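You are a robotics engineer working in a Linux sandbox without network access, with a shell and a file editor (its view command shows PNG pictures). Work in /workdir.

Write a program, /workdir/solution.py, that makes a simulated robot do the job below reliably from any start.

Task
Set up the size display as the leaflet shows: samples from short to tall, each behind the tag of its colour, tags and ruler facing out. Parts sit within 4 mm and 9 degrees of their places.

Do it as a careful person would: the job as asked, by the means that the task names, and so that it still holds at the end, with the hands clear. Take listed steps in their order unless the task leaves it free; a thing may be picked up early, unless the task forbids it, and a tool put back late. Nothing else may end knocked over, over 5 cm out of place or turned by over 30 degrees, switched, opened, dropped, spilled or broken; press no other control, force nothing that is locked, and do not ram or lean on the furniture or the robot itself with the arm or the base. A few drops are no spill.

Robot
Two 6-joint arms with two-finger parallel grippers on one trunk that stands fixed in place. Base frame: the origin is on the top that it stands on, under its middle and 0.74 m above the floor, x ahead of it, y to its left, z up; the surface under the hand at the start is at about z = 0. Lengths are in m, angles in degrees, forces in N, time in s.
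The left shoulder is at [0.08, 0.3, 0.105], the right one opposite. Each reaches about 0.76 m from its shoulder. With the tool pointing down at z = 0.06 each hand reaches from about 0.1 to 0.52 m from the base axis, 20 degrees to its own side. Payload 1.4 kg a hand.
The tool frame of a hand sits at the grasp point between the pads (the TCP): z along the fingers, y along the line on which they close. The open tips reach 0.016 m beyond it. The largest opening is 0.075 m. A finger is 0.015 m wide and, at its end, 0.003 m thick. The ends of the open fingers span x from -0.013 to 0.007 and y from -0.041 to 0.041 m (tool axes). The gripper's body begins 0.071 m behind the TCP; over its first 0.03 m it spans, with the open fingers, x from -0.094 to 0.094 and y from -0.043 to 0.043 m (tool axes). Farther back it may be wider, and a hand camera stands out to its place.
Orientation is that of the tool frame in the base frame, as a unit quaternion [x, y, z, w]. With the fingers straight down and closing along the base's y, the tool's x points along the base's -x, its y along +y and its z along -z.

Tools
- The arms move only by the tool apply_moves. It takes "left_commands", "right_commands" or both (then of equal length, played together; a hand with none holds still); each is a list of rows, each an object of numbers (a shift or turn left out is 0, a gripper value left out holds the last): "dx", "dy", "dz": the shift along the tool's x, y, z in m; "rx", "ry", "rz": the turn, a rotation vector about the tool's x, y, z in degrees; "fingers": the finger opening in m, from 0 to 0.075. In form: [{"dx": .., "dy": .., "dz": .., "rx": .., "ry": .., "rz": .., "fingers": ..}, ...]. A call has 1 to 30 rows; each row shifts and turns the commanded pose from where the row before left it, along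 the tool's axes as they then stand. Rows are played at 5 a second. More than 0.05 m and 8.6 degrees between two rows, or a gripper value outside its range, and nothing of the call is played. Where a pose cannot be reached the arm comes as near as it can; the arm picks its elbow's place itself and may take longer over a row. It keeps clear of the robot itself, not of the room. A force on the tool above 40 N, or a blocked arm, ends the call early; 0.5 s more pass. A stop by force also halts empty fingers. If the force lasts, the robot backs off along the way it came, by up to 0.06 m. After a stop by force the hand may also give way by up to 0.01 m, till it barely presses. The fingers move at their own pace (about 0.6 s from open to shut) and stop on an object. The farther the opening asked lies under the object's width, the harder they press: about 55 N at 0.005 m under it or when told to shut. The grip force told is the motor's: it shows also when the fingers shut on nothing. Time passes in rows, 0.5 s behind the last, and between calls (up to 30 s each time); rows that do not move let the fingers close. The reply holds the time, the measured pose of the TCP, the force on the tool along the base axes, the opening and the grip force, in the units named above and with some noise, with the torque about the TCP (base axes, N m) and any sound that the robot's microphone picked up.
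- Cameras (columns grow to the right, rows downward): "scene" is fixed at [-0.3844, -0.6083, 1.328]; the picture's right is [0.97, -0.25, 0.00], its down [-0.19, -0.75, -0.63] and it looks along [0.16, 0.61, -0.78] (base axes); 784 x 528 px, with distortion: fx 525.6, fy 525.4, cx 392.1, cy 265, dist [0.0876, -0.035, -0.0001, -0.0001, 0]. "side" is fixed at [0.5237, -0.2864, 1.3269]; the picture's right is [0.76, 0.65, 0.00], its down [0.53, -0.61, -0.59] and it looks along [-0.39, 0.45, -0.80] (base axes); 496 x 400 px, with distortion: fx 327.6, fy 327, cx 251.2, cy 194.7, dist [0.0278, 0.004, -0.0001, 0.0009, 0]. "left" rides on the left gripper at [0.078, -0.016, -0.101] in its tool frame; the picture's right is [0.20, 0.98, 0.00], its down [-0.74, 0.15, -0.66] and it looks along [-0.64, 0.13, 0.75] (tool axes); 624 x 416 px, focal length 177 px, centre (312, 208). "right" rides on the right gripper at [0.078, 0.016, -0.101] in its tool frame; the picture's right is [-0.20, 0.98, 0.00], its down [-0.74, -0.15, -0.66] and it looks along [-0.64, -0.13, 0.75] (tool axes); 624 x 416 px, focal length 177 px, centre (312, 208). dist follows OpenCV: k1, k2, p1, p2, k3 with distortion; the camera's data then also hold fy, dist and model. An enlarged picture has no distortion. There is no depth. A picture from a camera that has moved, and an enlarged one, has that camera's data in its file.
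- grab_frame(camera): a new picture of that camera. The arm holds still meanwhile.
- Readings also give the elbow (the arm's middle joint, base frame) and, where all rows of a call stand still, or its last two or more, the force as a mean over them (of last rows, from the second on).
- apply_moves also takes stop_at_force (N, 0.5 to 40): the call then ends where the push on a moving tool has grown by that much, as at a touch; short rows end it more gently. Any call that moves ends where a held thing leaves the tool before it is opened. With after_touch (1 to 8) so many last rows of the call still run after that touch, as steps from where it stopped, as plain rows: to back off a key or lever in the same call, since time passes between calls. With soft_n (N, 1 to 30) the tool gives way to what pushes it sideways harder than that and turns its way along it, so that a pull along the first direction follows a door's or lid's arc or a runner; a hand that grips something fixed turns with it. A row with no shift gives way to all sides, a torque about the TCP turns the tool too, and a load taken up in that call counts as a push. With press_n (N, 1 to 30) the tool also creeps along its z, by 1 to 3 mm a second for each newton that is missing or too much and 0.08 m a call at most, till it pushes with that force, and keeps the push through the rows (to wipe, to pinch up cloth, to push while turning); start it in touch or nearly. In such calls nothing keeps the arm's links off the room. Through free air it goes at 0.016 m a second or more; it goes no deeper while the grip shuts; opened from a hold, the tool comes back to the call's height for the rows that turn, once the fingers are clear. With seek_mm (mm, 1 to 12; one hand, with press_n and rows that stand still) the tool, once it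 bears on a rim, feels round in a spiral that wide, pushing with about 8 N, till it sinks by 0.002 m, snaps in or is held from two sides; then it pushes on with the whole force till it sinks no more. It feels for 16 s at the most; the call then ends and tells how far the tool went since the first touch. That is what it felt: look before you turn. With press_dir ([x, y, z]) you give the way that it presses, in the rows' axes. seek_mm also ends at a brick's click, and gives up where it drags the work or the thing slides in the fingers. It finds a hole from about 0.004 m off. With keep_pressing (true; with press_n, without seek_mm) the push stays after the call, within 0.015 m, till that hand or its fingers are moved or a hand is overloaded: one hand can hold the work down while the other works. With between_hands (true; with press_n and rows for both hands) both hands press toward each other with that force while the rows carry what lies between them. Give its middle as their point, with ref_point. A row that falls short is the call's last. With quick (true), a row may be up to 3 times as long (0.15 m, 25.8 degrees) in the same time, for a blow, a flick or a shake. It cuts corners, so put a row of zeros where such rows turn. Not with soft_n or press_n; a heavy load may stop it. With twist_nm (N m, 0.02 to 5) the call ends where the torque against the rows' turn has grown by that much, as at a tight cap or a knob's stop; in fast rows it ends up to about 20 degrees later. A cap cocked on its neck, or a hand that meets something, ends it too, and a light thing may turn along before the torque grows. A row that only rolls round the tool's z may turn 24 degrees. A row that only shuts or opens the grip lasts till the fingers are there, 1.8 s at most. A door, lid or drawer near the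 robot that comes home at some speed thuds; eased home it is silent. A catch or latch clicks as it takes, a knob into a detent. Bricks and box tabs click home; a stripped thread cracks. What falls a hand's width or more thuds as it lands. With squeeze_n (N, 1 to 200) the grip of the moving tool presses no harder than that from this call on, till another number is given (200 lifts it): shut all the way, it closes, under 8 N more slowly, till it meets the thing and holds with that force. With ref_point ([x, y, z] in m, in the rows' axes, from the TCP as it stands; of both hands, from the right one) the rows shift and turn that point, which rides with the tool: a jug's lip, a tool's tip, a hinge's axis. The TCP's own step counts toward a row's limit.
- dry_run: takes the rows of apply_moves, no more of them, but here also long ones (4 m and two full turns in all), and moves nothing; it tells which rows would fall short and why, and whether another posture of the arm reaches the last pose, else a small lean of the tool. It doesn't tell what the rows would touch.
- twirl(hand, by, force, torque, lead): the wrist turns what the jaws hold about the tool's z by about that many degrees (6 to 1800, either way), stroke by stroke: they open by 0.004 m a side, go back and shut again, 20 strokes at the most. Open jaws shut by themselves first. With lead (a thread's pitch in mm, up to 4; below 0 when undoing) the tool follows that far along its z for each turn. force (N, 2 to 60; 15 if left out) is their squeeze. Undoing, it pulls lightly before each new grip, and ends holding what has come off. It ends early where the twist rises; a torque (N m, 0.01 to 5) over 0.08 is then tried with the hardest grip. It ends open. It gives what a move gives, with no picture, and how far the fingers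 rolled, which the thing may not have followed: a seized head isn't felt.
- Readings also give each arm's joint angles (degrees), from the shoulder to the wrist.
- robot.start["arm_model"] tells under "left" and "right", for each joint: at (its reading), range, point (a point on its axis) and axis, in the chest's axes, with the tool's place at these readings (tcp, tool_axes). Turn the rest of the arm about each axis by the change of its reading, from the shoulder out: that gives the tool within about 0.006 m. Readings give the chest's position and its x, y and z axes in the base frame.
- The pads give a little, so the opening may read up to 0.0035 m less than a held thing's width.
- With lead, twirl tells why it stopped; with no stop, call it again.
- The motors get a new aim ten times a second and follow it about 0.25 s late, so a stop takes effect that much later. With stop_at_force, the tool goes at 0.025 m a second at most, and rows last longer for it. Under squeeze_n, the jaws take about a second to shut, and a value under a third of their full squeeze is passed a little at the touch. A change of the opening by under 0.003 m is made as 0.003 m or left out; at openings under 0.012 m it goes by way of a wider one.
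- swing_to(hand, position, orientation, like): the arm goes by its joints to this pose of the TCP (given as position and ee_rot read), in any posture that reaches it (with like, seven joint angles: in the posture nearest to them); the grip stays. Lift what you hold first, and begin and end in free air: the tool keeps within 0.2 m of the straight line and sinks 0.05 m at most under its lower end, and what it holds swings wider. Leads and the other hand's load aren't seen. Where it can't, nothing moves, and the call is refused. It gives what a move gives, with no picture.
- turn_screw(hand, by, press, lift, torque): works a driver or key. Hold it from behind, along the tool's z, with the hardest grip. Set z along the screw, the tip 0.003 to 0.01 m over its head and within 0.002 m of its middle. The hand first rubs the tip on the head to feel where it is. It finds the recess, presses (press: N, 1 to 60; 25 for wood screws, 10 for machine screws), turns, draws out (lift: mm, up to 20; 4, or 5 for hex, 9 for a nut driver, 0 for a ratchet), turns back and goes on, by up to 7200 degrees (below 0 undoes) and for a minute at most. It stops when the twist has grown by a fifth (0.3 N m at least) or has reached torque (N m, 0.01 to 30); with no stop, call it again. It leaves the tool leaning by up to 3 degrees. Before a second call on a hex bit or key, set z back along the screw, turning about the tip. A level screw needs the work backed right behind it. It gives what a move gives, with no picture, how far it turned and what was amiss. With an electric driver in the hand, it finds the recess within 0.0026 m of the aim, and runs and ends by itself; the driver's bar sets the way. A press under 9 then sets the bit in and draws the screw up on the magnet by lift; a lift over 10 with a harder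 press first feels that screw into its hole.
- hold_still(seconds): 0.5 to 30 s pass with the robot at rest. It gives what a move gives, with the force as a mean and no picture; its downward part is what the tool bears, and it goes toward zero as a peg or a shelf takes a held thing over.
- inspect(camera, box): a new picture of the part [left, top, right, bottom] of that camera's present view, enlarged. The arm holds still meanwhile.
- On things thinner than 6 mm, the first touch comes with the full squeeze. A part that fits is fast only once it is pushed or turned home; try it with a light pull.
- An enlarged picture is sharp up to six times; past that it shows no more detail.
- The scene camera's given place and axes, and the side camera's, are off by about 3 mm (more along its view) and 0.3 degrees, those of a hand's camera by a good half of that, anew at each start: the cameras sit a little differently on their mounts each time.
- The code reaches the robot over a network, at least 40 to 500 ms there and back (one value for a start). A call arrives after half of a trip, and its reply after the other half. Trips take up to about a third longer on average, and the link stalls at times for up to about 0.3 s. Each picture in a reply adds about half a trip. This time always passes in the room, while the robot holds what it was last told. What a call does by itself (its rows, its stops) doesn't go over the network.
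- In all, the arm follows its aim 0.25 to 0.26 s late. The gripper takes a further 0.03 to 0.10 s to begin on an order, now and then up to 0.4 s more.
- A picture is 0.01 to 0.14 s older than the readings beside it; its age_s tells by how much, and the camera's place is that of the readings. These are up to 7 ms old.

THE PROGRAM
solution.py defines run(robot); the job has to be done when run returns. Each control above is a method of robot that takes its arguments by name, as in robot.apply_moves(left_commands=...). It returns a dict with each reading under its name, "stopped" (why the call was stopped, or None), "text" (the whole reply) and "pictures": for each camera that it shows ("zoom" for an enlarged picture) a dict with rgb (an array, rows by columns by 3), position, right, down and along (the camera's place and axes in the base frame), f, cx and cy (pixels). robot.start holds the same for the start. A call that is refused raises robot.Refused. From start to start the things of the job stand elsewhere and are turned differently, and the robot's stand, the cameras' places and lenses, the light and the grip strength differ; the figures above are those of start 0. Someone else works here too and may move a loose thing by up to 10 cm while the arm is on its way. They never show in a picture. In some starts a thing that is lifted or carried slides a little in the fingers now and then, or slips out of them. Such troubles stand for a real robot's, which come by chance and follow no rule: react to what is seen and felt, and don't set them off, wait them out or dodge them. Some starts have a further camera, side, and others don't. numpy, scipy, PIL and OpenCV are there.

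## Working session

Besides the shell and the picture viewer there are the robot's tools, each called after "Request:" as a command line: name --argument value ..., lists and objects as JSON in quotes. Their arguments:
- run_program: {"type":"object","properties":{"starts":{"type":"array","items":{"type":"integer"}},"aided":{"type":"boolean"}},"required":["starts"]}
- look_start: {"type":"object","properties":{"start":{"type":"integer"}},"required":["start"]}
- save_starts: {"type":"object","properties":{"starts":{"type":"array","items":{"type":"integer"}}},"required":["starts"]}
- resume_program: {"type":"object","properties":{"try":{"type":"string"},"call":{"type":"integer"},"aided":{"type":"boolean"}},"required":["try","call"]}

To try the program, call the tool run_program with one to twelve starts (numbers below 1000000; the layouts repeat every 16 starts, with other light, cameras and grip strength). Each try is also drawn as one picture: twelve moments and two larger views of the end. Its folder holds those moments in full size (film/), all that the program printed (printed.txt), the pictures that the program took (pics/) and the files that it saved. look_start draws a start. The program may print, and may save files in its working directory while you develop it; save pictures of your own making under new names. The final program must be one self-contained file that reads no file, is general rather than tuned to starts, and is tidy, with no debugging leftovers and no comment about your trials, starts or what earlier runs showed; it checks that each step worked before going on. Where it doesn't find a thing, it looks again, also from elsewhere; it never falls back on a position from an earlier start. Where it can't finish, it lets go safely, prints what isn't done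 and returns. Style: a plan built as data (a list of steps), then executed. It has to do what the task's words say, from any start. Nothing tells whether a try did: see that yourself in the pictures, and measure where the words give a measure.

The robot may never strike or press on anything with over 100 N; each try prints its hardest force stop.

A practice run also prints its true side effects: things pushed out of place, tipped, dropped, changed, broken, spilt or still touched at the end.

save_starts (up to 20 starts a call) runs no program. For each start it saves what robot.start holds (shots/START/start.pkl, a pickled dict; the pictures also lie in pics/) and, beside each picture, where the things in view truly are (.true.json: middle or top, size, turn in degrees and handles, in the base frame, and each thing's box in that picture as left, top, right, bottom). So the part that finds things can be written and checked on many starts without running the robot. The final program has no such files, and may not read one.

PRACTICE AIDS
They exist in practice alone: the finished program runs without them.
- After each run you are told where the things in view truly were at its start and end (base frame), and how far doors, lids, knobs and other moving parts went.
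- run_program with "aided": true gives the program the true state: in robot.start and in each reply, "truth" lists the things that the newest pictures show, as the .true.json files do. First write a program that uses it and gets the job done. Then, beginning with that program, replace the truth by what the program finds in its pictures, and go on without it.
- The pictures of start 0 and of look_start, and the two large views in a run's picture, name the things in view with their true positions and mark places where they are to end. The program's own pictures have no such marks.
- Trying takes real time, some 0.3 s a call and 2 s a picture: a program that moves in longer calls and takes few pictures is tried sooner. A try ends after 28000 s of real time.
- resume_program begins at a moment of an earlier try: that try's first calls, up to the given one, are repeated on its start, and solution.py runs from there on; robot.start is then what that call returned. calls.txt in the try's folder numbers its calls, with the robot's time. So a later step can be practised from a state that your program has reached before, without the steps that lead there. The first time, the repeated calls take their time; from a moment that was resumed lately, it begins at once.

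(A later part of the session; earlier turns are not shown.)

View /workdir/tmp/a.png

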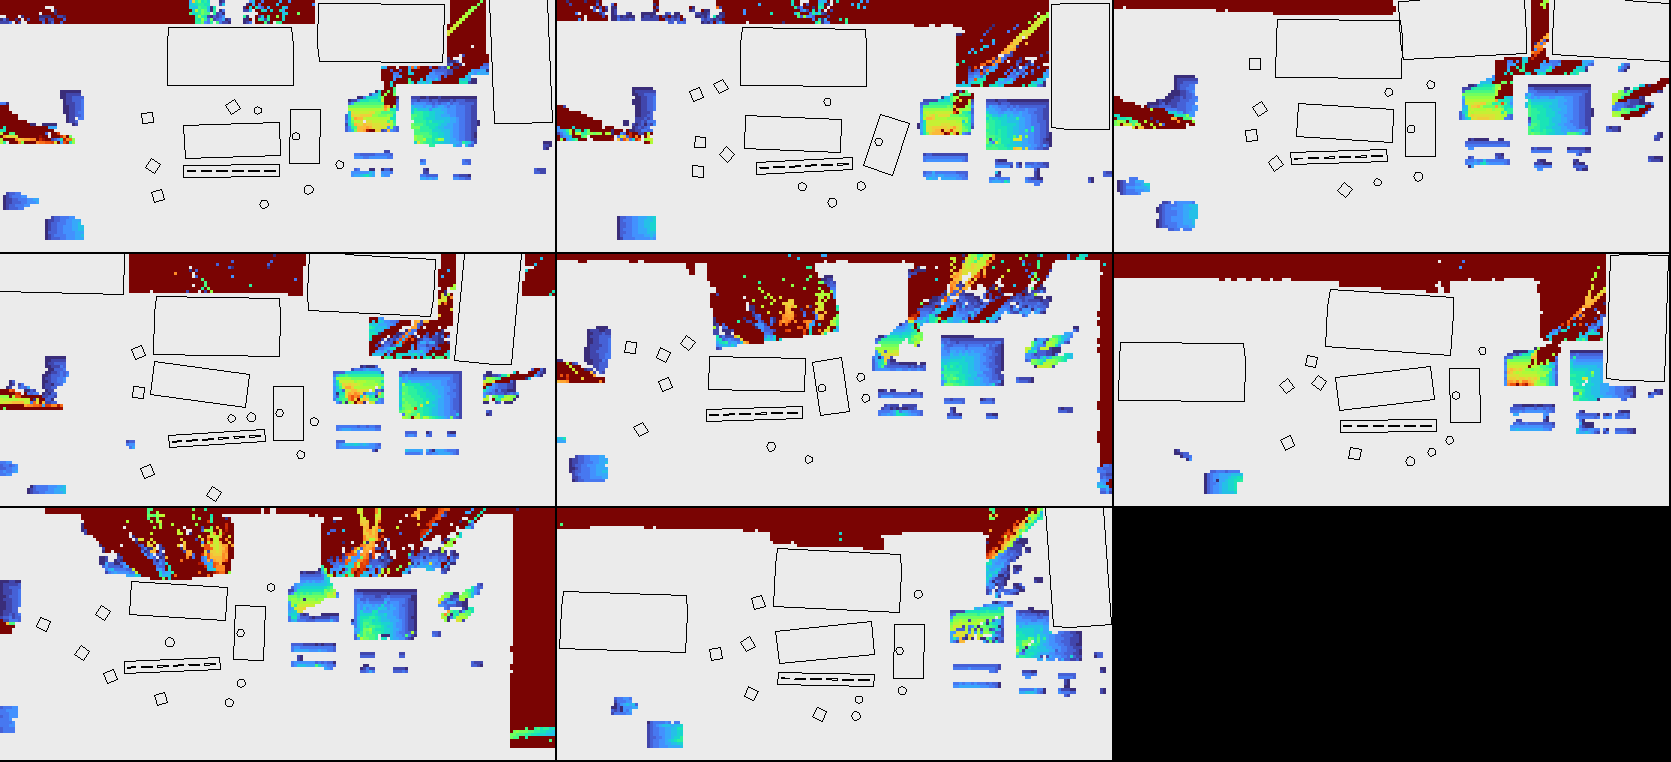

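```bash
cd /workdir; ls; ls src dev; wc -l src/*.py
```

```text
build.py
dev
exp
lib.py
mont.py
pics
runs
shots
solution.py
src
start0
tmp
dev:
dry.py
dry2.py
hook.py
load.py
selfcol.py
survey.py
t_cal.py
t_col.py
t_ortho.py
t_scene.py

src:
00_head.py
10_geometry.py
20_arm.py
30_shapes.py
40_vision.py
45_search.py
50_calibration.py
55_scene.py
   24 src/00_head.py
   59 src/10_geometry.py
  130 src/20_arm.py
  161 src/30_shapes.py
  164 src/40_vision.py
  116 src/45_search.py
   79 src/50_calibration.py
   94 src/55_scene.py
  827 total
```

```bash
cd /workdir; cat src/00_head.py src/10_geometry.py src/20_arm.py src/30_shapes.py
```

```text
"""Set up the size display: plinths, samples from short to tall, ruler and tags.

The hand cameras find the things and, from views of the board, the errors of the arms' readings.
Every part is then looked at, taken, measured in the hand, fitted into its seat and checked.
Lengths are in m and angles in radians; a frame is a 4 x 4 matrix.
"""
import itertools
from dataclasses import dataclass, field
from functools import cached_property

import cv2
import numpy as np
from scipy import ndimage
from scipy.optimize import least_squares, linear_sum_assignment
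from scipy.spatial import ConvexHull
from scipy.spatial.transform import Rotation

MM = 1e-3
DEG = np.pi / 180
X, Y, Z = 0, 1, 2


class Failed(Exception):
    """A step did not work; the message says why."""
# ---------------------------------------------------------------- geometry

def shift(x=0.0, y=0.0, z=0.0):
    T = np.tile(np.eye(4), np.broadcast(x, y, z).shape + (1, 1))
    T[..., X, 3], T[..., Y, 3], T[..., Z, 3] = x, y, z
    return T


def turn(axis, angle):
    T = np.tile(np.eye(4), np.shape(angle) + (1, 1))
    i, j = (axis + 1) % 3, (axis + 2) % 3
    T[..., i, i] = T[..., j, j] = np.cos(angle)
    T[..., j, i], T[..., i, j] = np.sin(angle), -np.sin(angle)
    return T


def standing(x, y, yaw=0.0, z=0.0):
    return shift(x, y, z) @ turn(Z, yaw)


def inv(T):
    return np.linalg.inv(T)


def twist(v):
    """The frame for a shift and a rotation vector."""
    v = np.asarray(v, float)
    T = shift(v[..., 0], v[..., 1], v[..., 2])
    T[..., :3, :3] = Rotation.from_rotvec(v[..., 3:].reshape(-1, 3)).as_matrix().reshape(v.shape[:-1] + (3, 3))
    return T


def untwist(T):
    angles = Rotation.from_matrix(T[..., :3, :3].reshape(-1, 3, 3)).as_rotvec()
    return np.concatenate([T[..., :3, 3], angles.reshape(T.shape[:-2] + (3,))], -1)


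def apply(T, points):
    return np.asarray(points) @ np.swapaxes(T[..., :3, :3], -1, -2) + (T[..., None, :3, 3] if T.ndim > 2 else T[:3, 3])


def norm(v):
    return np.linalg.norm(v, axis=-1)


def unit(v):
    return v / np.maximum(norm(v), 1e-12)[..., None]


def heading(T):
    return np.arctan2(T[..., Y, X], T[..., X, X])


def lean(T):
    return np.arccos(np.clip(T[..., Z, Z], -1, 1))


def ramp(value, low, high):
    return np.clip((value - low) / (high - low), 0, 1)
# ---------------------------------------------------------------- arms

# Joints, from the shoulder out: yaw, shoulder, elbow, pitch, side, roll.
SIDES = {"left": 1, "right": -1}
TOOL_DOWN = turn(Y, np.pi)
WRIST_TO_TCP = np.array([0.044, 0, 0.1663])
LOWEST = np.array([-146, -85, 5, -86, -85, -115]) * DEG
HIGHEST = np.array([146, 115, 172, 86, 85, 115]) * DEG
FRICTION = np.array([0.28, 0.85, 0.65, 0.5, 0.58, 0.55]) * DEG    # how far a moving joint trails its aim
OPEN = 0.075

# The errors of an arm's readings, with their likely sizes.
OFFSET, BASE, TOOL, CAMERA, SAG, PLAY = (slice(*ends) for ends in itertools.pairwise((0, 6, 12, 15, 18, 22, 28)))
ERROR_SIZE = np.r_[np.array([1, 1, 1, 3, 3, 3]) * DEG, 3 * MM, 3 * MM, 6 * MM, np.array([1, 1, 0.3]) * DEG,
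                   [3 * MM] * 3, [0.2 * DEG] * 3, np.array([0.05, 0.1, 0.5, 0.5]) * DEG, [0.1 * DEG] * 6]


def links(q):
    """The frames of upper arm, forearm, wrist and tool, seen from the foot of the arm's first joint."""
    q = np.moveaxis(q, -1, 0)
    upper = turn(Z, q[0]) @ shift(0.02) @ turn(Y, q[1])
    fore = upper @ shift(z=0.264) @ turn(Y, q[2] - np.pi / 2)
    wrist = fore @ shift(0.245, 0, 0.06) @ turn(Y, q[3] - np.pi / 2)
    return upper, fore, wrist, wrist @ shift(z=-0.074) @ turn(X, q[4]) @ turn(Z, q[5]) @ TOOL_DOWN @ shift(*WRIST_TO_TCP)


def joints_for(tool):
    """The joints that give these tool frames (seen as in links); NaN where they are too far."""
    x, y, z = np.moveaxis(tool[..., :3, 3] - tool[..., :3, :3] @ WRIST_TO_TCP, -1, 0)
    yaw = np.arctan2(y, x)
    M = turn(Z, -yaw) @ tool @ TOOL_DOWN
    tilt = np.arctan2(M[..., X, Z], M[..., Z, Z])
    out, up = np.hypot(x, y) - 0.02 + 0.074 * np.sin(tilt), z + 0.074 * np.cos(tilt)
    upper, fore = 0.264, np.hypot(0.245, 0.06)
    with np.errstate(invalid="ignore"):
        bend = np.arccos((out ** 2 + up ** 2 - upper ** 2 - fore ** 2) / (2 * upper * fore))
    shoulder = np.arctan2(out, up) - np.arctan2(fore * np.sin(bend), upper + fore * np.cos(bend))
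    elbow = bend + np.arctan2(0.06, 0.245)
    return np.stack([yaw, shoulder, elbow, tilt - shoulder - elbow + np.pi,
                     np.arcsin(np.clip(-M[..., Y, Z], -1, 1)), np.arctan2(M[..., Y, X], M[..., Y, Y])], -1)


def weight_torques(q):
    """Roughly what the arm's own weight asks of the shoulder, elbow, pitch and side joints (N m)."""
    upper, fore, wrist, _ = links(q * [0, 1, 1, 1, 1, 1])
    hand = wrist @ shift(z=-0.074) @ turn(X, q[..., 4]) @ shift(z=-0.08)
    pitch = 7 * (hand - wrist)[..., X, 3] - 0.4 * wrist[..., X, Z]
    elbow = pitch + 17 * (wrist - fore)[..., X, 3]
    return np.stack([elbow + 28 * (fore - upper)[..., X, 3], elbow, pitch,
                     -7 * hand[..., Y, 3] * wrist[..., Z, Z]], -1)


class Arm:
    """One arm. `read` and `aim` are its measured and commanded joints; `error` turns readings into true poses."""

    def __init__(self, robot, hand):
        self.robot, self.hand, self.side = robot, hand, SIDES[hand]
        self.foot = shift(0.06, 0.3 * self.side, 0.105)
        self.error = np.zeros(len(ERROR_SIZE))
        self.gains = np.ones(3)
        self.note(robot.start)
        self.aim = self.read.copy()
        self.opening = OPEN

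    def note(self, reply):
        j = np.radians(reply[f"{self.hand}_joint angles"])
        s = self.side
        tool = links(np.array([-s * j[0], j[1], j[3], j[4], s * (j[5] - np.pi / 2), s * j[6]]))[-1]
        tool[:3, 3] = reply[f"{self.hand}_position"] - self.foot[:3, 3]
        self.read = joints_for(tool)
        self.width = reply[f"{self.hand}_width"]

    def true_links(self, q, pull=0.0, error=None):
        """The links in the base frame for these readings; `pull` is the aim's lead over them."""
        error = self.error if error is None else error
        true = q + error[..., OFFSET] + error[..., PLAY] * np.clip(pull / FRICTION, -1, 1)
        true[..., 1:5] += error[..., SAG] * weight_torques(q)
        foot = self.foot @ twist(error[..., BASE])
        *arm, tool = (foot @ link for link in links(true))
        return *arm, tool @ shift(*np.moveaxis(error[..., TOOL], -1, 0))

    def mount(self, error=None):
        """The camera's frame in the tool's."""
        return MOUNTS[self.hand] @ twist(np.r_[0, 0, 0, (self.error if error is None else error)[CAMERA]])

    def tool(self, q=None):
        if q is None:
            return self.true_links(self.read, self.aim - self.read)[-1]
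        return self.true_links(q)[-1]

    def solve(self, tool):
        """The readings at which the tool truly has these poses; NaN where it can't."""
        true = joints_for(inv(self.foot @ twist(self.error[BASE])) @ tool @ shift(*-self.error[TOOL]))
        q = true - self.error[OFFSET]
        q[..., 1:5] -= self.error[SAG] * weight_torques(q)
        return np.where(((q > LOWEST) & (q < HIGHEST)).all(-1, keepdims=True), q, np.nan)

    def play(self, aims, fingers=None, **options):
        """Send one row for each aim, or more where a step is too long for one."""
        aims = np.vstack([self.aim, aims])
        while True:
            tools = links(aims)[-1]
            steps = untwist(inv(tools[:-1]) @ tools[1:])
            long = np.flatnonzero((norm(steps[:, :3]) > 0.045) | (norm(steps[:, 3:]) > 8.3 * DEG))
            if not len(long):
                break
            aims = np.insert(aims, long + 1, (aims[long] + aims[long + 1]) / 2, axis=0)
        rows = [dict(zip(("dx", "dy", "dz", "rx", "ry", "rz"), map(float, step / [1, 1, 1, DEG, DEG, DEG])))
                for step in steps]
        if fingers is not None:
            rows[0]["fingers"] = self.opening = float(np.clip(fingers, 0, OPEN))
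        for first in range(0, len(rows), 30):
            reply = self.robot.apply_moves(**{f"{self.hand}_commands": rows[first:first + 30]}, **options)
            self.note(reply)
            if reply["stopped"] or any("out of reach" in key for key in reply):
                self.aim = self.read.copy()
                raise Failed(f"the {self.hand} arm stopped short ({reply['stopped'] or 'out of reach'})")
        self.aim = aims[-1]
        return reply

    def travel(self, waypoints, fingers=None, pace=1.0):
        """Go through these joint positions, easing in and out, with the aim ahead by the joints' friction."""
        corners = np.vstack([self.read, waypoints])
        cost = np.abs(np.diff(corners, axis=0)) * np.array([1.6, 1.6, 1.4, 1, 1, 0.8]) / (7 * DEG * pace)
        along = np.r_[0, np.cumsum(norm(cost) + 1e-9)]
        t = np.linspace(0, 1, int(along[-1] * 1.3) + 4)
        path = np.stack([np.interp(along[-1] * (t - 0.3 * np.sin(2 * np.pi * t) / np.pi), along, joint)
                         for joint in corners.T], -1)
        lead = np.sign(np.diff(path, axis=0)) * FRICTION
        return self.play(path[1:] + lead, fingers)
# ---------------------------------------------------------------- shapes

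# What a pixel can show. Each is one bit, so that a surface may look like several of them.
WOOD, GREEN, DARK, GREY, BROWN, RED, PURPLE, YELLOW, ORANGE, TEAL, BLUE = (1 << bit for bit in range(11))
BLACK = DARK | GREY
UP = np.array([0.0, 0, 1])


class Solid:
    """A convex piece of a thing."""

    def __init__(self, corners, colour=0):
        self.corners, self.colour = np.array(corners, float), colour
        self.planes = np.unique(ConvexHull(self.corners).equations.round(7), axis=0)

    def distance(self, points):
        return (points @ self.planes[:, :3].T + self.planes[:, 3]).max(-1)

    def outline(self, eye):
        return []

    def hides(self, eye, points, margin):
        """Whether the piece, grown by the margin, lies between the eye and each point."""
        at_eye = self.planes[:, :3] @ eye + self.planes[:, 3] - margin
        rate = (points - eye) @ self.planes[:, :3].T
        crossing = -at_eye / np.where(np.abs(rate) < 1e-12, 1e-12, rate)
        return np.where(rate < 0, crossing, 0).max(-1) < np.minimum(np.where(rate < 0, 1, crossing).min(-1), 1)


class Block(Solid):
    def __init__(self, length, width, bottom, top, colour):
        self.half = np.array([length, width, top - bottom]) * MM / 2
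        self.middle = UP * (top + bottom) * MM / 2
        super().__init__(self.middle + self.half * list(itertools.product((-1, 1), repeat=3)), colour)

    def distance(self, points):
        beyond = np.abs(points - self.middle) - self.half
        return norm(np.maximum(beyond, 0)) + np.minimum(beyond.max(-1), 0)

    def outline(self, eye):
        """Points on the silhouette as the eye sees it, with the edges' directions and a way out of the piece."""
        axes, rows = np.eye(3), []
        for k, a, b in itertools.product(range(3), (-1, 1), (-1, 1)):
            first, second = a * axes[k - 1], b * axes[k - 2]
            middle = self.middle + (first + second) * self.half
            if ((eye - middle) @ first > 0) != ((eye - middle) @ second > 0):
                count = int(np.clip(self.half[k] / (1.5 * MM), 2, 28))
                rows += [(middle + t * self.half * axes[k], axes[k], unit(first + second))
                         for t in (np.arange(count) + 0.5) / count * 1.8 - 0.9]
        return rows


class Rod(Solid):
    def __init__(self, radius, bottom, top, colour):
        self.radius, self.ends = radius * MM, (bottom * MM, top * MM)
        ring = self.radius / np.cos(np.pi / 12) * self.spokes(np.arange(12) * np.pi / 6)
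        super().__init__([point + UP * z for point in ring for z in self.ends], colour)
        self.planes[:, 3] += np.where(np.abs(self.planes[:, Z]) < 0.5, 0.035 * self.radius, 0)

    @staticmethod
    def spokes(angles):
        return np.stack([np.cos(angles), np.sin(angles), np.zeros_like(angles)], -1)

    def distance(self, points):
        beyond = np.stack([norm(points[..., :2]) - self.radius,
                           np.maximum(self.ends[0] - points[..., Z], points[..., Z] - self.ends[1])], -1)
        return norm(np.maximum(beyond, 0)) + np.minimum(beyond.max(-1), 0)

    def outline(self, eye):
        toward = np.arctan2(eye[Y], eye[X])
        seen = np.arccos(min(self.radius / max(norm(eye[:2]), 1e-9), 1))
        count = int(np.clip((self.ends[1] - self.ends[0]) / (3 * MM), 2, 14))
        rows = [(out * self.radius + UP * z, UP, out) for out in self.spokes(toward + np.array([-seen, seen]))
                for z in np.linspace(*self.ends, count + 2)[1:-1] if seen > 0.2]
        for z, way in zip(self.ends, (-1, 1)):
            for out in self.spokes(toward + (np.arange(24) + 0.5) * np.pi / 12):
                point = out * self.radius + UP * z
                if ((eye - point) @ out > 0) != ((eye[Z] - z) * way > 0):
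                    rows.append((point, np.cross(UP, out), unit(out + way * UP)))
        return rows


def square_rim(x, y, length, width, z):
    rows = []
    for out in Rod.spokes(np.arange(4) * np.pi / 2):
        along, half = np.cross(UP, out), np.array([length, width, 0]) / 2
        steps = np.linspace(-0.75, 0.75, 6) if np.abs(along) @ half > 5 else [0]
        rows += [((np.array([x, y, z]) + (out + t * along) * half) * MM, along, out) for t in steps]
    return rows


def round_rim(radius, z):
    return [((out * radius + UP * z) * MM, np.cross(UP, out), out) for out in Rod.spokes(np.arange(24) * np.pi / 12)]


@dataclass
class Shape:
    """A thing's pieces, around its upright axis with z = 0 at its foot, and the rims of the holes in its top."""
    solids: list
    rims: list = field(default_factory=list)
    turns: int = 1      # ways to stand that serve equally; 0 for a round thing

    def __post_init__(self):
        self.corners = np.vstack([solid.corners for solid in self.solids])
        self.height = self.corners[:, Z].max()
        self.radius = norm(self.corners[:, :2]).max()
        self.colour = self.solids[0].colour

    def distance(self, points):
        return np.min([solid.distance(points) for solid in self.solids], axis=0)

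    def edges(self, eye):
        """Points, directions, ways out and inner colours (0 at a rim) of the edges that the eye sees."""
        rows = [(*row, solid.colour) for solid in self.solids for row in solid.outline(eye)]
        rows += [(*row, 0) for row in self.rims if eye[Z] > self.height]
        points, along, out, colours = (np.array(column) for column in zip(*rows))
        keep = np.ones(len(points), bool)
        for solid in self.solids if len(self.solids) > 1 else ():
            keep &= ~solid.hides(eye, eye + 3 * (points + 1.0 * MM * out - eye), 0.0)
        return points[keep], along[keep], out[keep], colours[keep]


PLACES = [-85 + 53 * k for k in range(5)]      # along the board and the rack, from the ruler's end (mm)
RULER_PLACE = -135
BOARD = Shape([Block(320, 110, 0, 28, GREEN)],
              [row for x in PLACES for row in square_rim(x, 20, 37.15, 37.15, 28) + square_rim(x, -40, 37.1, 4.9, 28)]
              + square_rim(RULER_PLACE, 20, 28.9, 3.6, 28))
RACK = Shape([Block(320, 40, 0, 24, BROWN)], turns=2)
TRAY = Shape([Block(180, 100, 0, 20, BROWN)], turns=2)
LEAFLET = Shape([Block(420, 1, 0, 297, GREY),      # the sheet and the easel behind it, before they lean back
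                 Solid([(x * MM, y * MM, z * MM) for x in (-205, 205) for y, z in ((2, 5), (2, 292), (170, 90))])])
LEAFLET_LEAN = turn(X, -27 * DEG)
PLINTH = Shape([Block(36, 36, 0, 28, BLACK)], round_rim(11.5, 28), turns=4)
RULER = Shape([Block(28, 3, 0, 165, RED)])
SAMPLES = {     # from short to tall
    "key light": Shape([Rod(11, 0, 41, PURPLE), Rod(12.9, 42, 54, BLACK)], turns=0),
    "pill capsule": Shape([Rod(11, 0, 46, YELLOW), Rod(12, 47, 59, YELLOW), Rod(4, 59, 68, YELLOW)], turns=0),
    "match case": Shape([Rod(11, 0, 64, ORANGE), Rod(14.4, 65, 83, ORANGE)], turns=0),
    "monocular": Shape([Rod(11, 0, 28, TEAL), Rod(13, 34, 76, TEAL), Rod(10.6, 76, 88, BLACK),
                        Rod(12.5, 92, 99, BLACK)], turns=0),
    "penlight": Shape([Rod(11, 0, 29, BLUE), Rod(9.5, 34, 92, BLUE), Rod(12, 102, 122, BLACK)], turns=0),
}
TAGS = {name: Shape([Block(36, 4, 0, 40, shape.colour)]) for name, shape in SAMPLES.items()}

# A finger, in mm: its outline in the tool's x and z, with its thickness there; and the gripper's body.
FINGER = [(-1, 16, 2.5), (11, 16, 2.5), (-15, 0, 4), (-33, -20, 11), (-58, -40, 19), (11, -55, 26), (-98, -53, 26),
          (-98, -70, 26), (11, -70, 26)]
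FINGERS = {s: Solid([(x * MM, s * y * MM, z * MM) for x, z, thick in FINGER for y in (0, thick)]) for s in (-1, 1)}
BODY = Solid(np.array(list(itertools.product((-98, 11), (-50, 50), (-200, -62)))) * MM)
MOUNTS = {"left": twist(np.r_[np.array([77.8, -16.2, -100.6]) * MM, np.array([-34.35, -27.95, 74.72]) * DEG]),
          "right": twist(np.r_[np.array([77.9, 16.3, -99.9]) * MM, np.array([-29.5, -36.25, 96.85]) * DEG])}


@dataclass(eq=False)
class Thing:
    name: str
    shape: Shape
    pose: np.ndarray = None

    def distance(self, points):
        return self.shape.distance(apply(inv(self.pose), points))
```

```bash
cd /workdir; cat src/40_vision.py src/45_search.py
```

```text
# ---------------------------------------------------------------- pictures

LOOKS = [   # hue in degrees, saturation, value
    (WOOD, (32, 52), (0.16, 0.6), (70, 999)), (WOOD, (32, 85), (0.07, 0.4), (200, 999)),
    (GREEN, (88, 185), (0.07, 0.36), (70, 999)), (BROWN, (8, 32), (0.1, 0.58), (35, 180)),
    (DARK, (0, 359.99), (0, 0.5), (0, 72)), (GREY, (0, 359.99), (0, 0.12), (50, 999)),
    (RED, (335, 14), (0.48, 1), (35, 999)), (ORANGE, (12, 29), (0.55, 1), (55, 999)),
    (YELLOW, (34, 64), (0.56, 1), (55, 999)), (TEAL, (100, 198), (0.22, 1), (20, 999)),
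    (TEAL, (55, 170), (0.15, 1), (20, 115)), (BLUE, (205, 248), (0.33, 1), (25, 999)),
    (PURPLE, (255, 350), (0.14, 0.75), (25, 999))]


def colours_of(rgb, gains):
    """What each pixel of a picture looks like."""
    balanced = np.where(rgb < 250, np.minimum(rgb * gains, 255), 255).astype(np.float32)
    hue, saturation, value = cv2.split(cv2.cvtColor(cv2.GaussianBlur(balanced, (0, 0), 0.7), cv2.COLOR_RGB2HSV))
    bits = np.zeros(hue.shape, np.uint16)
    for colour, (first, last), (palest, fullest), (darkest, brightest) in LOOKS:
        bits[((hue - first) % 360 <= (last - first) % 360) & (saturation >= palest) & (saturation <= fullest)
             & (value >= darkest) & (value <= brightest)] |= colour
    return bits


def whiteness(pictures):
    """The gains that make the pale things in these pictures (wall, paper) grey."""
    pixels = np.vstack([rgb[::6, ::6].reshape(-1, 3) for rgb in pictures]).astype(float)
    pixels = pixels[(pixels.max(1) > 90) & (pixels.max(1) < 250)]
    gains = np.ones(3)
    for spread in (0.3, 0.18, 0.12):
        balanced = pixels * gains
        pale = np.median((pixels / pixels.mean(1, keepdims=True))[np.ptp(balanced, axis=1) < spread * balanced.max(1)], 0)
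        gains = 1 / pale
    return gains


class View:
    """A picture from a hand's camera, with the arm's state when it was taken."""

    def __init__(self, arm, picture):
        self.arm, self.q, self.pull, self.width = arm, arm.read, arm.aim - arm.read, arm.width
        self.rgb, self.f, self.centre = picture["rgb"], picture["f"], np.array([picture["cx"], picture["cy"]])
        self.size = np.array(self.rgb.shape[1::-1])
        self.locate()

    @cached_property
    def colours(self):
        return colours_of(self.rgb, self.arm.gains)

    def locate(self):
        self.tool = self.arm.true_links(self.q, self.pull)[-1]
        self.camera = self.tool @ self.arm.mount()

    def project(self, points, camera=None):
        seen = apply(inv(self.camera if camera is None else camera), points)
        return np.where(seen[..., 2:] > 0.01, seen[..., :2] / np.maximum(seen[..., 2:], 0.01) * self.f + self.centre, -1e4)

    def inside(self, uv, border=0):
        return ((uv > border) & (uv < self.size - border)).all(-1)

    def at(self, image, uv):
        u, v = np.moveaxis(np.clip(uv, 0, self.size - 1).astype(int), -1, 0)
        return image[v, u]

    def hand(self):
        """The pieces of the gripper, each with its frame in the tool's."""
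        return [(finger, shift(y=s * self.width / 2)) for s, finger in FINGERS.items()] + [(BODY, np.eye(4))]

    @cached_property
    def clear(self):
        """The pixels that the gripper does not cover."""
        covered = np.zeros(self.rgb.shape[:2], np.uint8)
        for solid, frame in self.hand():
            corners = apply(frame, solid.corners)
            corners[:, Z] = np.maximum(corners[:, Z], -0.13)
            uv = np.clip(self.project(corners, self.arm.mount()), -2e4, 2e4)
            cv2.fillConvexPoly(covered, cv2.convexHull(uv.astype(np.int32)), 1)
        return ndimage.maximum_filter(covered, int(0.05 * self.f) | 1) == 0

    def shows(self, points):
        """The colours at these points, and whether the picture has them at all."""
        uv = self.project(points)
        return self.at(self.colours, uv), self.inside(uv) & self.at(self.clear, uv)

    def hidden(self, points, things, margin=2 * MM):
        eye = self.camera[:3, 3]
        points = points + 2.5 * margin * unit(eye - points)
        hidden = np.zeros(len(points), bool)
        pieces = [(solid, self.tool @ frame, 2.5 * MM) for solid, frame in self.hand()]
        pieces += [(solid, thing.pose, margin) for thing in things for solid in thing.shape.solids]
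        for solid, frame, grown in pieces:
            back = inv(frame)
            hidden |= solid.hides(apply(back, eye), apply(back, points), grown)
        return hidden

    def find_edges(self, shape, pose, reach, things):
        """Where the shape's edges really lie, sought up to `reach` pixels across them.

        Gives for each edge point in sight its offset in pixels (NaN where none is found), and how
        that offset changes with a twist of the pose.
        """
        points, along, out, colours = shape.edges(apply(inv(pose), self.camera[:3, 3]))
        uv = self.project(apply(pose, points))
        keep = self.inside(uv, 4)
        keep[keep] = ~self.hidden(apply(pose, points[keep]), things)
        if not keep.any():
            return np.zeros(0), np.zeros((0, 6))
        points, along, out, colours, uv = points[keep], along[keep], out[keep], colours[keep], uv[keep]
        slopes = np.stack([self.project(apply(pose, points + 1e-5 * axis)) - uv for axis in np.eye(3)], -1) / 1e-5
        tangent = unit(np.einsum("nij,nj->ni", slopes, along))
        normal = tangent[:, ::-1] * [1, -1]
        normal *= np.where(np.einsum("ni,nij,nj->n", normal, slopes, out) < 0, -1, 1)[:, None]
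        steps = np.arange(-reach - 4, reach + 4.01, 0.5)
        line = uv[:, None] + normal[:, None] * steps[:, None]
        profile = sum(cv2.remap(self.rgb, (line + side * tangent[:, None] - 0.5).astype(np.float32), None,
                                cv2.INTER_LINEAR, borderMode=cv2.BORDER_REPLICATE).astype(np.float32) for side in (-1, 0, 1))
        change = ndimage.gaussian_filter1d(profile / 3, 1.6, axis=1, order=1) * 2
        rim = colours[:, None] == 0
        strength = np.where(rim, np.maximum(change.mean(-1), 0), norm(change))
        own = ndimage.uniform_filter1d((self.at(self.colours, line) & colours[:, None] > 0).astype(float), 5, axis=1)
        fitting = np.where(rim, 1, np.roll(own, 5, 1) * (1 - 0.75 * np.roll(own, -5, 1)))
        peaks = (strength >= np.roll(strength, 1, 1)) & (strength > np.roll(strength, -1, 1)) & (np.abs(steps) <= reach)
        score = peaks * fitting * np.sqrt(strength) * (strength > 2) * np.exp(-(steps / reach) ** 2) * self.inside(line, 2)
        rows, best = np.arange(len(uv)), np.clip(score.argmax(1), 1, len(steps) - 2)
        before, top, after = (strength[rows, best + k] for k in (-1, 0, 1))
        offsets = steps[best] + 0.25 * (before - after) / np.minimum(before - 2 * top + after, -1e-6)
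        pull = np.einsum("ni,nij->nj", normal, slopes)
        return np.where(score[rows, best] > 0.3, offsets, np.nan), np.hstack([pull, np.cross(points, pull)])


@dataclass
class Fit:
    pose: np.ndarray
    support: float          # the share of the edge points in sight that lie on edges of the pictures
    count: int              # how many those are
    knowledge: np.ndarray   # what the pictures tell of the pose's twist, as an inverse covariance


def fit(shape, views, pose, spread, things=(), reach=8 * MM, slack=0.0, anchor=None):
    """Move the pose till the shape's edges lie on those in the views.

    `spread` is how far it is likely to be from `anchor` (a twist's six standard deviations), `reach` how
    far edges are sought at first, and `slack` how well the views agree with each other.
    """
    anchor = pose if anchor is None else anchor
    prior = np.diag(1 / np.square(spread)) if np.ndim(spread) == 1 else inv(spread)
    for shrink in (1, 0.7, 0.45, 0.25, 0.12, 0.0):
        offsets, slopes, widths = [], [], []
        for view in views:
            scale = view.f / norm(pose[:3, 3] - view.camera[:3, 3])
            pixels = max(2.5, (reach * shrink + 1.5 * slack) * scale)
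            found, slope = view.find_edges(shape, pose, min(pixels, 70), things)
            offsets.append(found), slopes.append(slope), widths.append(np.full(len(found), pixels / 4))
        offsets, slopes, widths = np.concatenate(offsets), np.vstack(slopes), np.concatenate(widths)
        in_sight, found = len(offsets), np.isfinite(offsets)
        offsets, slopes, widths = offsets[found], slopes[found], widths[found]
        step, away = np.zeros(6), untwist(inv(anchor) @ pose)
        for softness in (3, 2, 1.4, 1, 1):
            misfit = offsets - slopes @ step
            weights = 1 / (1 + (misfit / (softness * widths)) ** 2) ** 2 / (2 * widths) ** 2
            knowledge = slopes.T * weights @ slopes
            step = np.linalg.solve(knowledge + prior, slopes.T @ (weights * offsets) - prior @ away)
        pose = pose @ twist(step)
    count = int((np.abs(offsets - slopes @ step) < 2 * widths).sum())
    return Fit(pose, count / max(in_sight, 1), count, knowledge)
# ---------------------------------------------------------------- finding things

CELL = 5 * MM
GRID = np.stack(np.meshgrid(np.arange(-0.06, 0.78, CELL), np.arange(-0.9, 0.95, CELL), [0.0], indexing="ij"), -1)[:, :, 0]


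def tally(views, points, colour):
    """How many views show the colour at each point, and how many have the point in sight."""
    agree, asked = np.zeros((2,) + points.shape[:-1])
    for view in views:
        colours, in_sight = view.shows(points)
        agree += in_sight & (colours & colour > 0)
        asked += in_sight
    return agree, asked


def votes(views, points, colour):
    agree, asked = tally(views, points, colour)
    return agree / (asked + 1)


def best_match(image, template, yaws):
    """The score and pose at which a template (a function of x and y) best matches a map over GRID."""
    span = np.arange(-50, 51) * CELL
    offsets = np.stack(np.meshgrid(span, span, indexing="ij"), -1)
    best = (-np.inf, None)
    for yaw in yaws:
        score = cv2.filter2D(image, -1, template(*np.moveaxis(offsets @ turn(Z, yaw)[:2, :2], -1, 0)),
                             borderType=cv2.BORDER_CONSTANT)
        if score.max() > best[0]:
            best = (score.max(), standing(*GRID.reshape(-1, 3)[score.argmax(), :2], yaw))
    return best


def best_oblong(image, shape):
    """Where the top of a block covers most of a map, with least of it around."""
    def template(x, y):
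        beyond = np.maximum(np.abs(x) - shape.solids[0].half[X], np.abs(y) - shape.solids[0].half[Y])
        inner, ring = beyond < 0, (beyond >= 0) & (beyond < 0.025)
        return inner / inner.sum() - 0.6 * ring / ring.sum()
    return best_match(image, template, np.arange(0, 180, 3) * DEG)


def best_views(views, shape, pose, things, count=6):
    """The views that show most of a thing at this pose."""
    points = apply(pose, (shape.corners[::3] + shape.corners.mean(0)) / 2)
    worth = []
    for view in views:
        seen = view.shows(points)[1]
        if seen.any():
            seen &= ~view.hidden(points, things)
        ray = points[0] - view.camera[:3, 3]
        slant = min(norm(unit(ray)[:2]), 0.55) ** 2     # from straight above, things glare and their sides fade
        worth.append(seen.mean() ** 2 * np.sqrt(view.f) / norm(ray) * slant)
    return [views[k] for k in np.argsort(worth)[::-1][:count] if worth[k] > 0]


def sliding(pose, along, yaw, up=0.3 * MM, tilt=0.1 * DEG):
    """The covariance of the twist of a thing that may have slid and turned on a level top."""
    axes = np.kron(np.eye(2), pose[:3, :3])
    return axes.T @ np.diag(np.square([along, along, up, tilt, tilt, yaw])) @ axes


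def settle(shape, views, pose, things, reach=10 * MM, yaw=10 * DEG):
    """Fit a thing that rests near this pose to the views that show it best."""
    views = best_views(views, shape, pose, things)
    if not views:
        return Fit(pose, 0, 0, np.zeros((6, 6)))
    return fit(shape, views, pose, sliding(pose, reach, yaw), things, reach, slack=2 * MM)


def search(shape, views, rest, things, allowed=True, tries=5):
    """Fits of a thing that rests in this way anywhere on the bench, the best first."""
    body = apply(rest, np.vstack([solid.corners for solid in shape.solids if solid.colour == shape.colour]))
    rest = shift(*-body.mean(0)[:2]) @ rest
    low, high = body[:, Z].min(), body[:, Z].max()
    colour = DARK if shape.colour == BLACK else shape.colour
    image = np.mean([votes(views, GRID + UP * (low + t * (high - low)), colour) for t in (0.3, 0.55, 0.8)], axis=0)
    image = ndimage.gaussian_filter(image, 1) - ndimage.uniform_filter(image, 17) * (1.5 if colour == DARK else 0.5)
    peaks = (image == ndimage.maximum_filter(image, 7)) & (image > 0.06) & allowed
    for thing in things:
        peaks[peaks] = thing.distance(GRID[peaks] + UP * (low + high) / 2) > 2 * MM
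    upright = abs(rest[Z, Z]) > 0.9
    yaws = np.arange(0, 360 // shape.turns, 30) if upright and shape.turns else [0] if upright else np.arange(0, 360, 30)
    fits = []
    for x, y, _ in GRID[peaks][np.argsort(-image[peaks])[:tries]]:
        fits.append(max((settle(shape, views, standing(x, y, yaw * DEG) @ rest, things, yaw=15 * DEG if len(yaws) > 1 else 1e-4)
                         for yaw in yaws), key=merit))
    return sorted(fits, key=merit, reverse=True)


def merit(seen):
    return seen.support * seen.count / (seen.count + 15)


def find_leaflets(views, things):
    """Leaflets show on the bench as a straight edge with paper behind it and none before or beside it."""
    def template(x, y):
        strip = (np.abs(x) < 0.21) & (y > 0) & (y < 0.015)
        before = (np.abs(x) < 0.21) & (y < 0) & (y > -0.015)
        beside = (np.abs(x) > 0.215) & (np.abs(x) < 0.24) & (y > 0) & (y < 0.015)
        return (1.0 * strip - before - 2.0 * beside) / strip.sum()

    paper, found = votes(views, GRID, GREY), []
    x, z = np.meshgrid(np.linspace(-0.19, 0.19, 30), np.linspace(0.02, 0.27, 20))
    for _ in range(4):
        score, pose = best_match(paper, template, np.arange(-180, 180, 4) * DEG)
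        if score < 0.25:
            break
        local = apply(inv(pose), GRID)
        paper[(np.abs(local[..., X]) < 0.3) & (local[..., Y] > -0.02)] = 0
        seen = settle(LEAFLET, views, pose @ LEAFLET_LEAN, things, 20 * MM, 3 * DEG)
        blank = votes(views, apply(seen.pose, np.stack([x, 0 * x, z], -1).reshape(-1, 3)), GREY)
        if seen.support > 0.3 and blank.mean() > 0.3:
            found.append(Thing("leaflet", LEAFLET, seen.pose))
    return found
```

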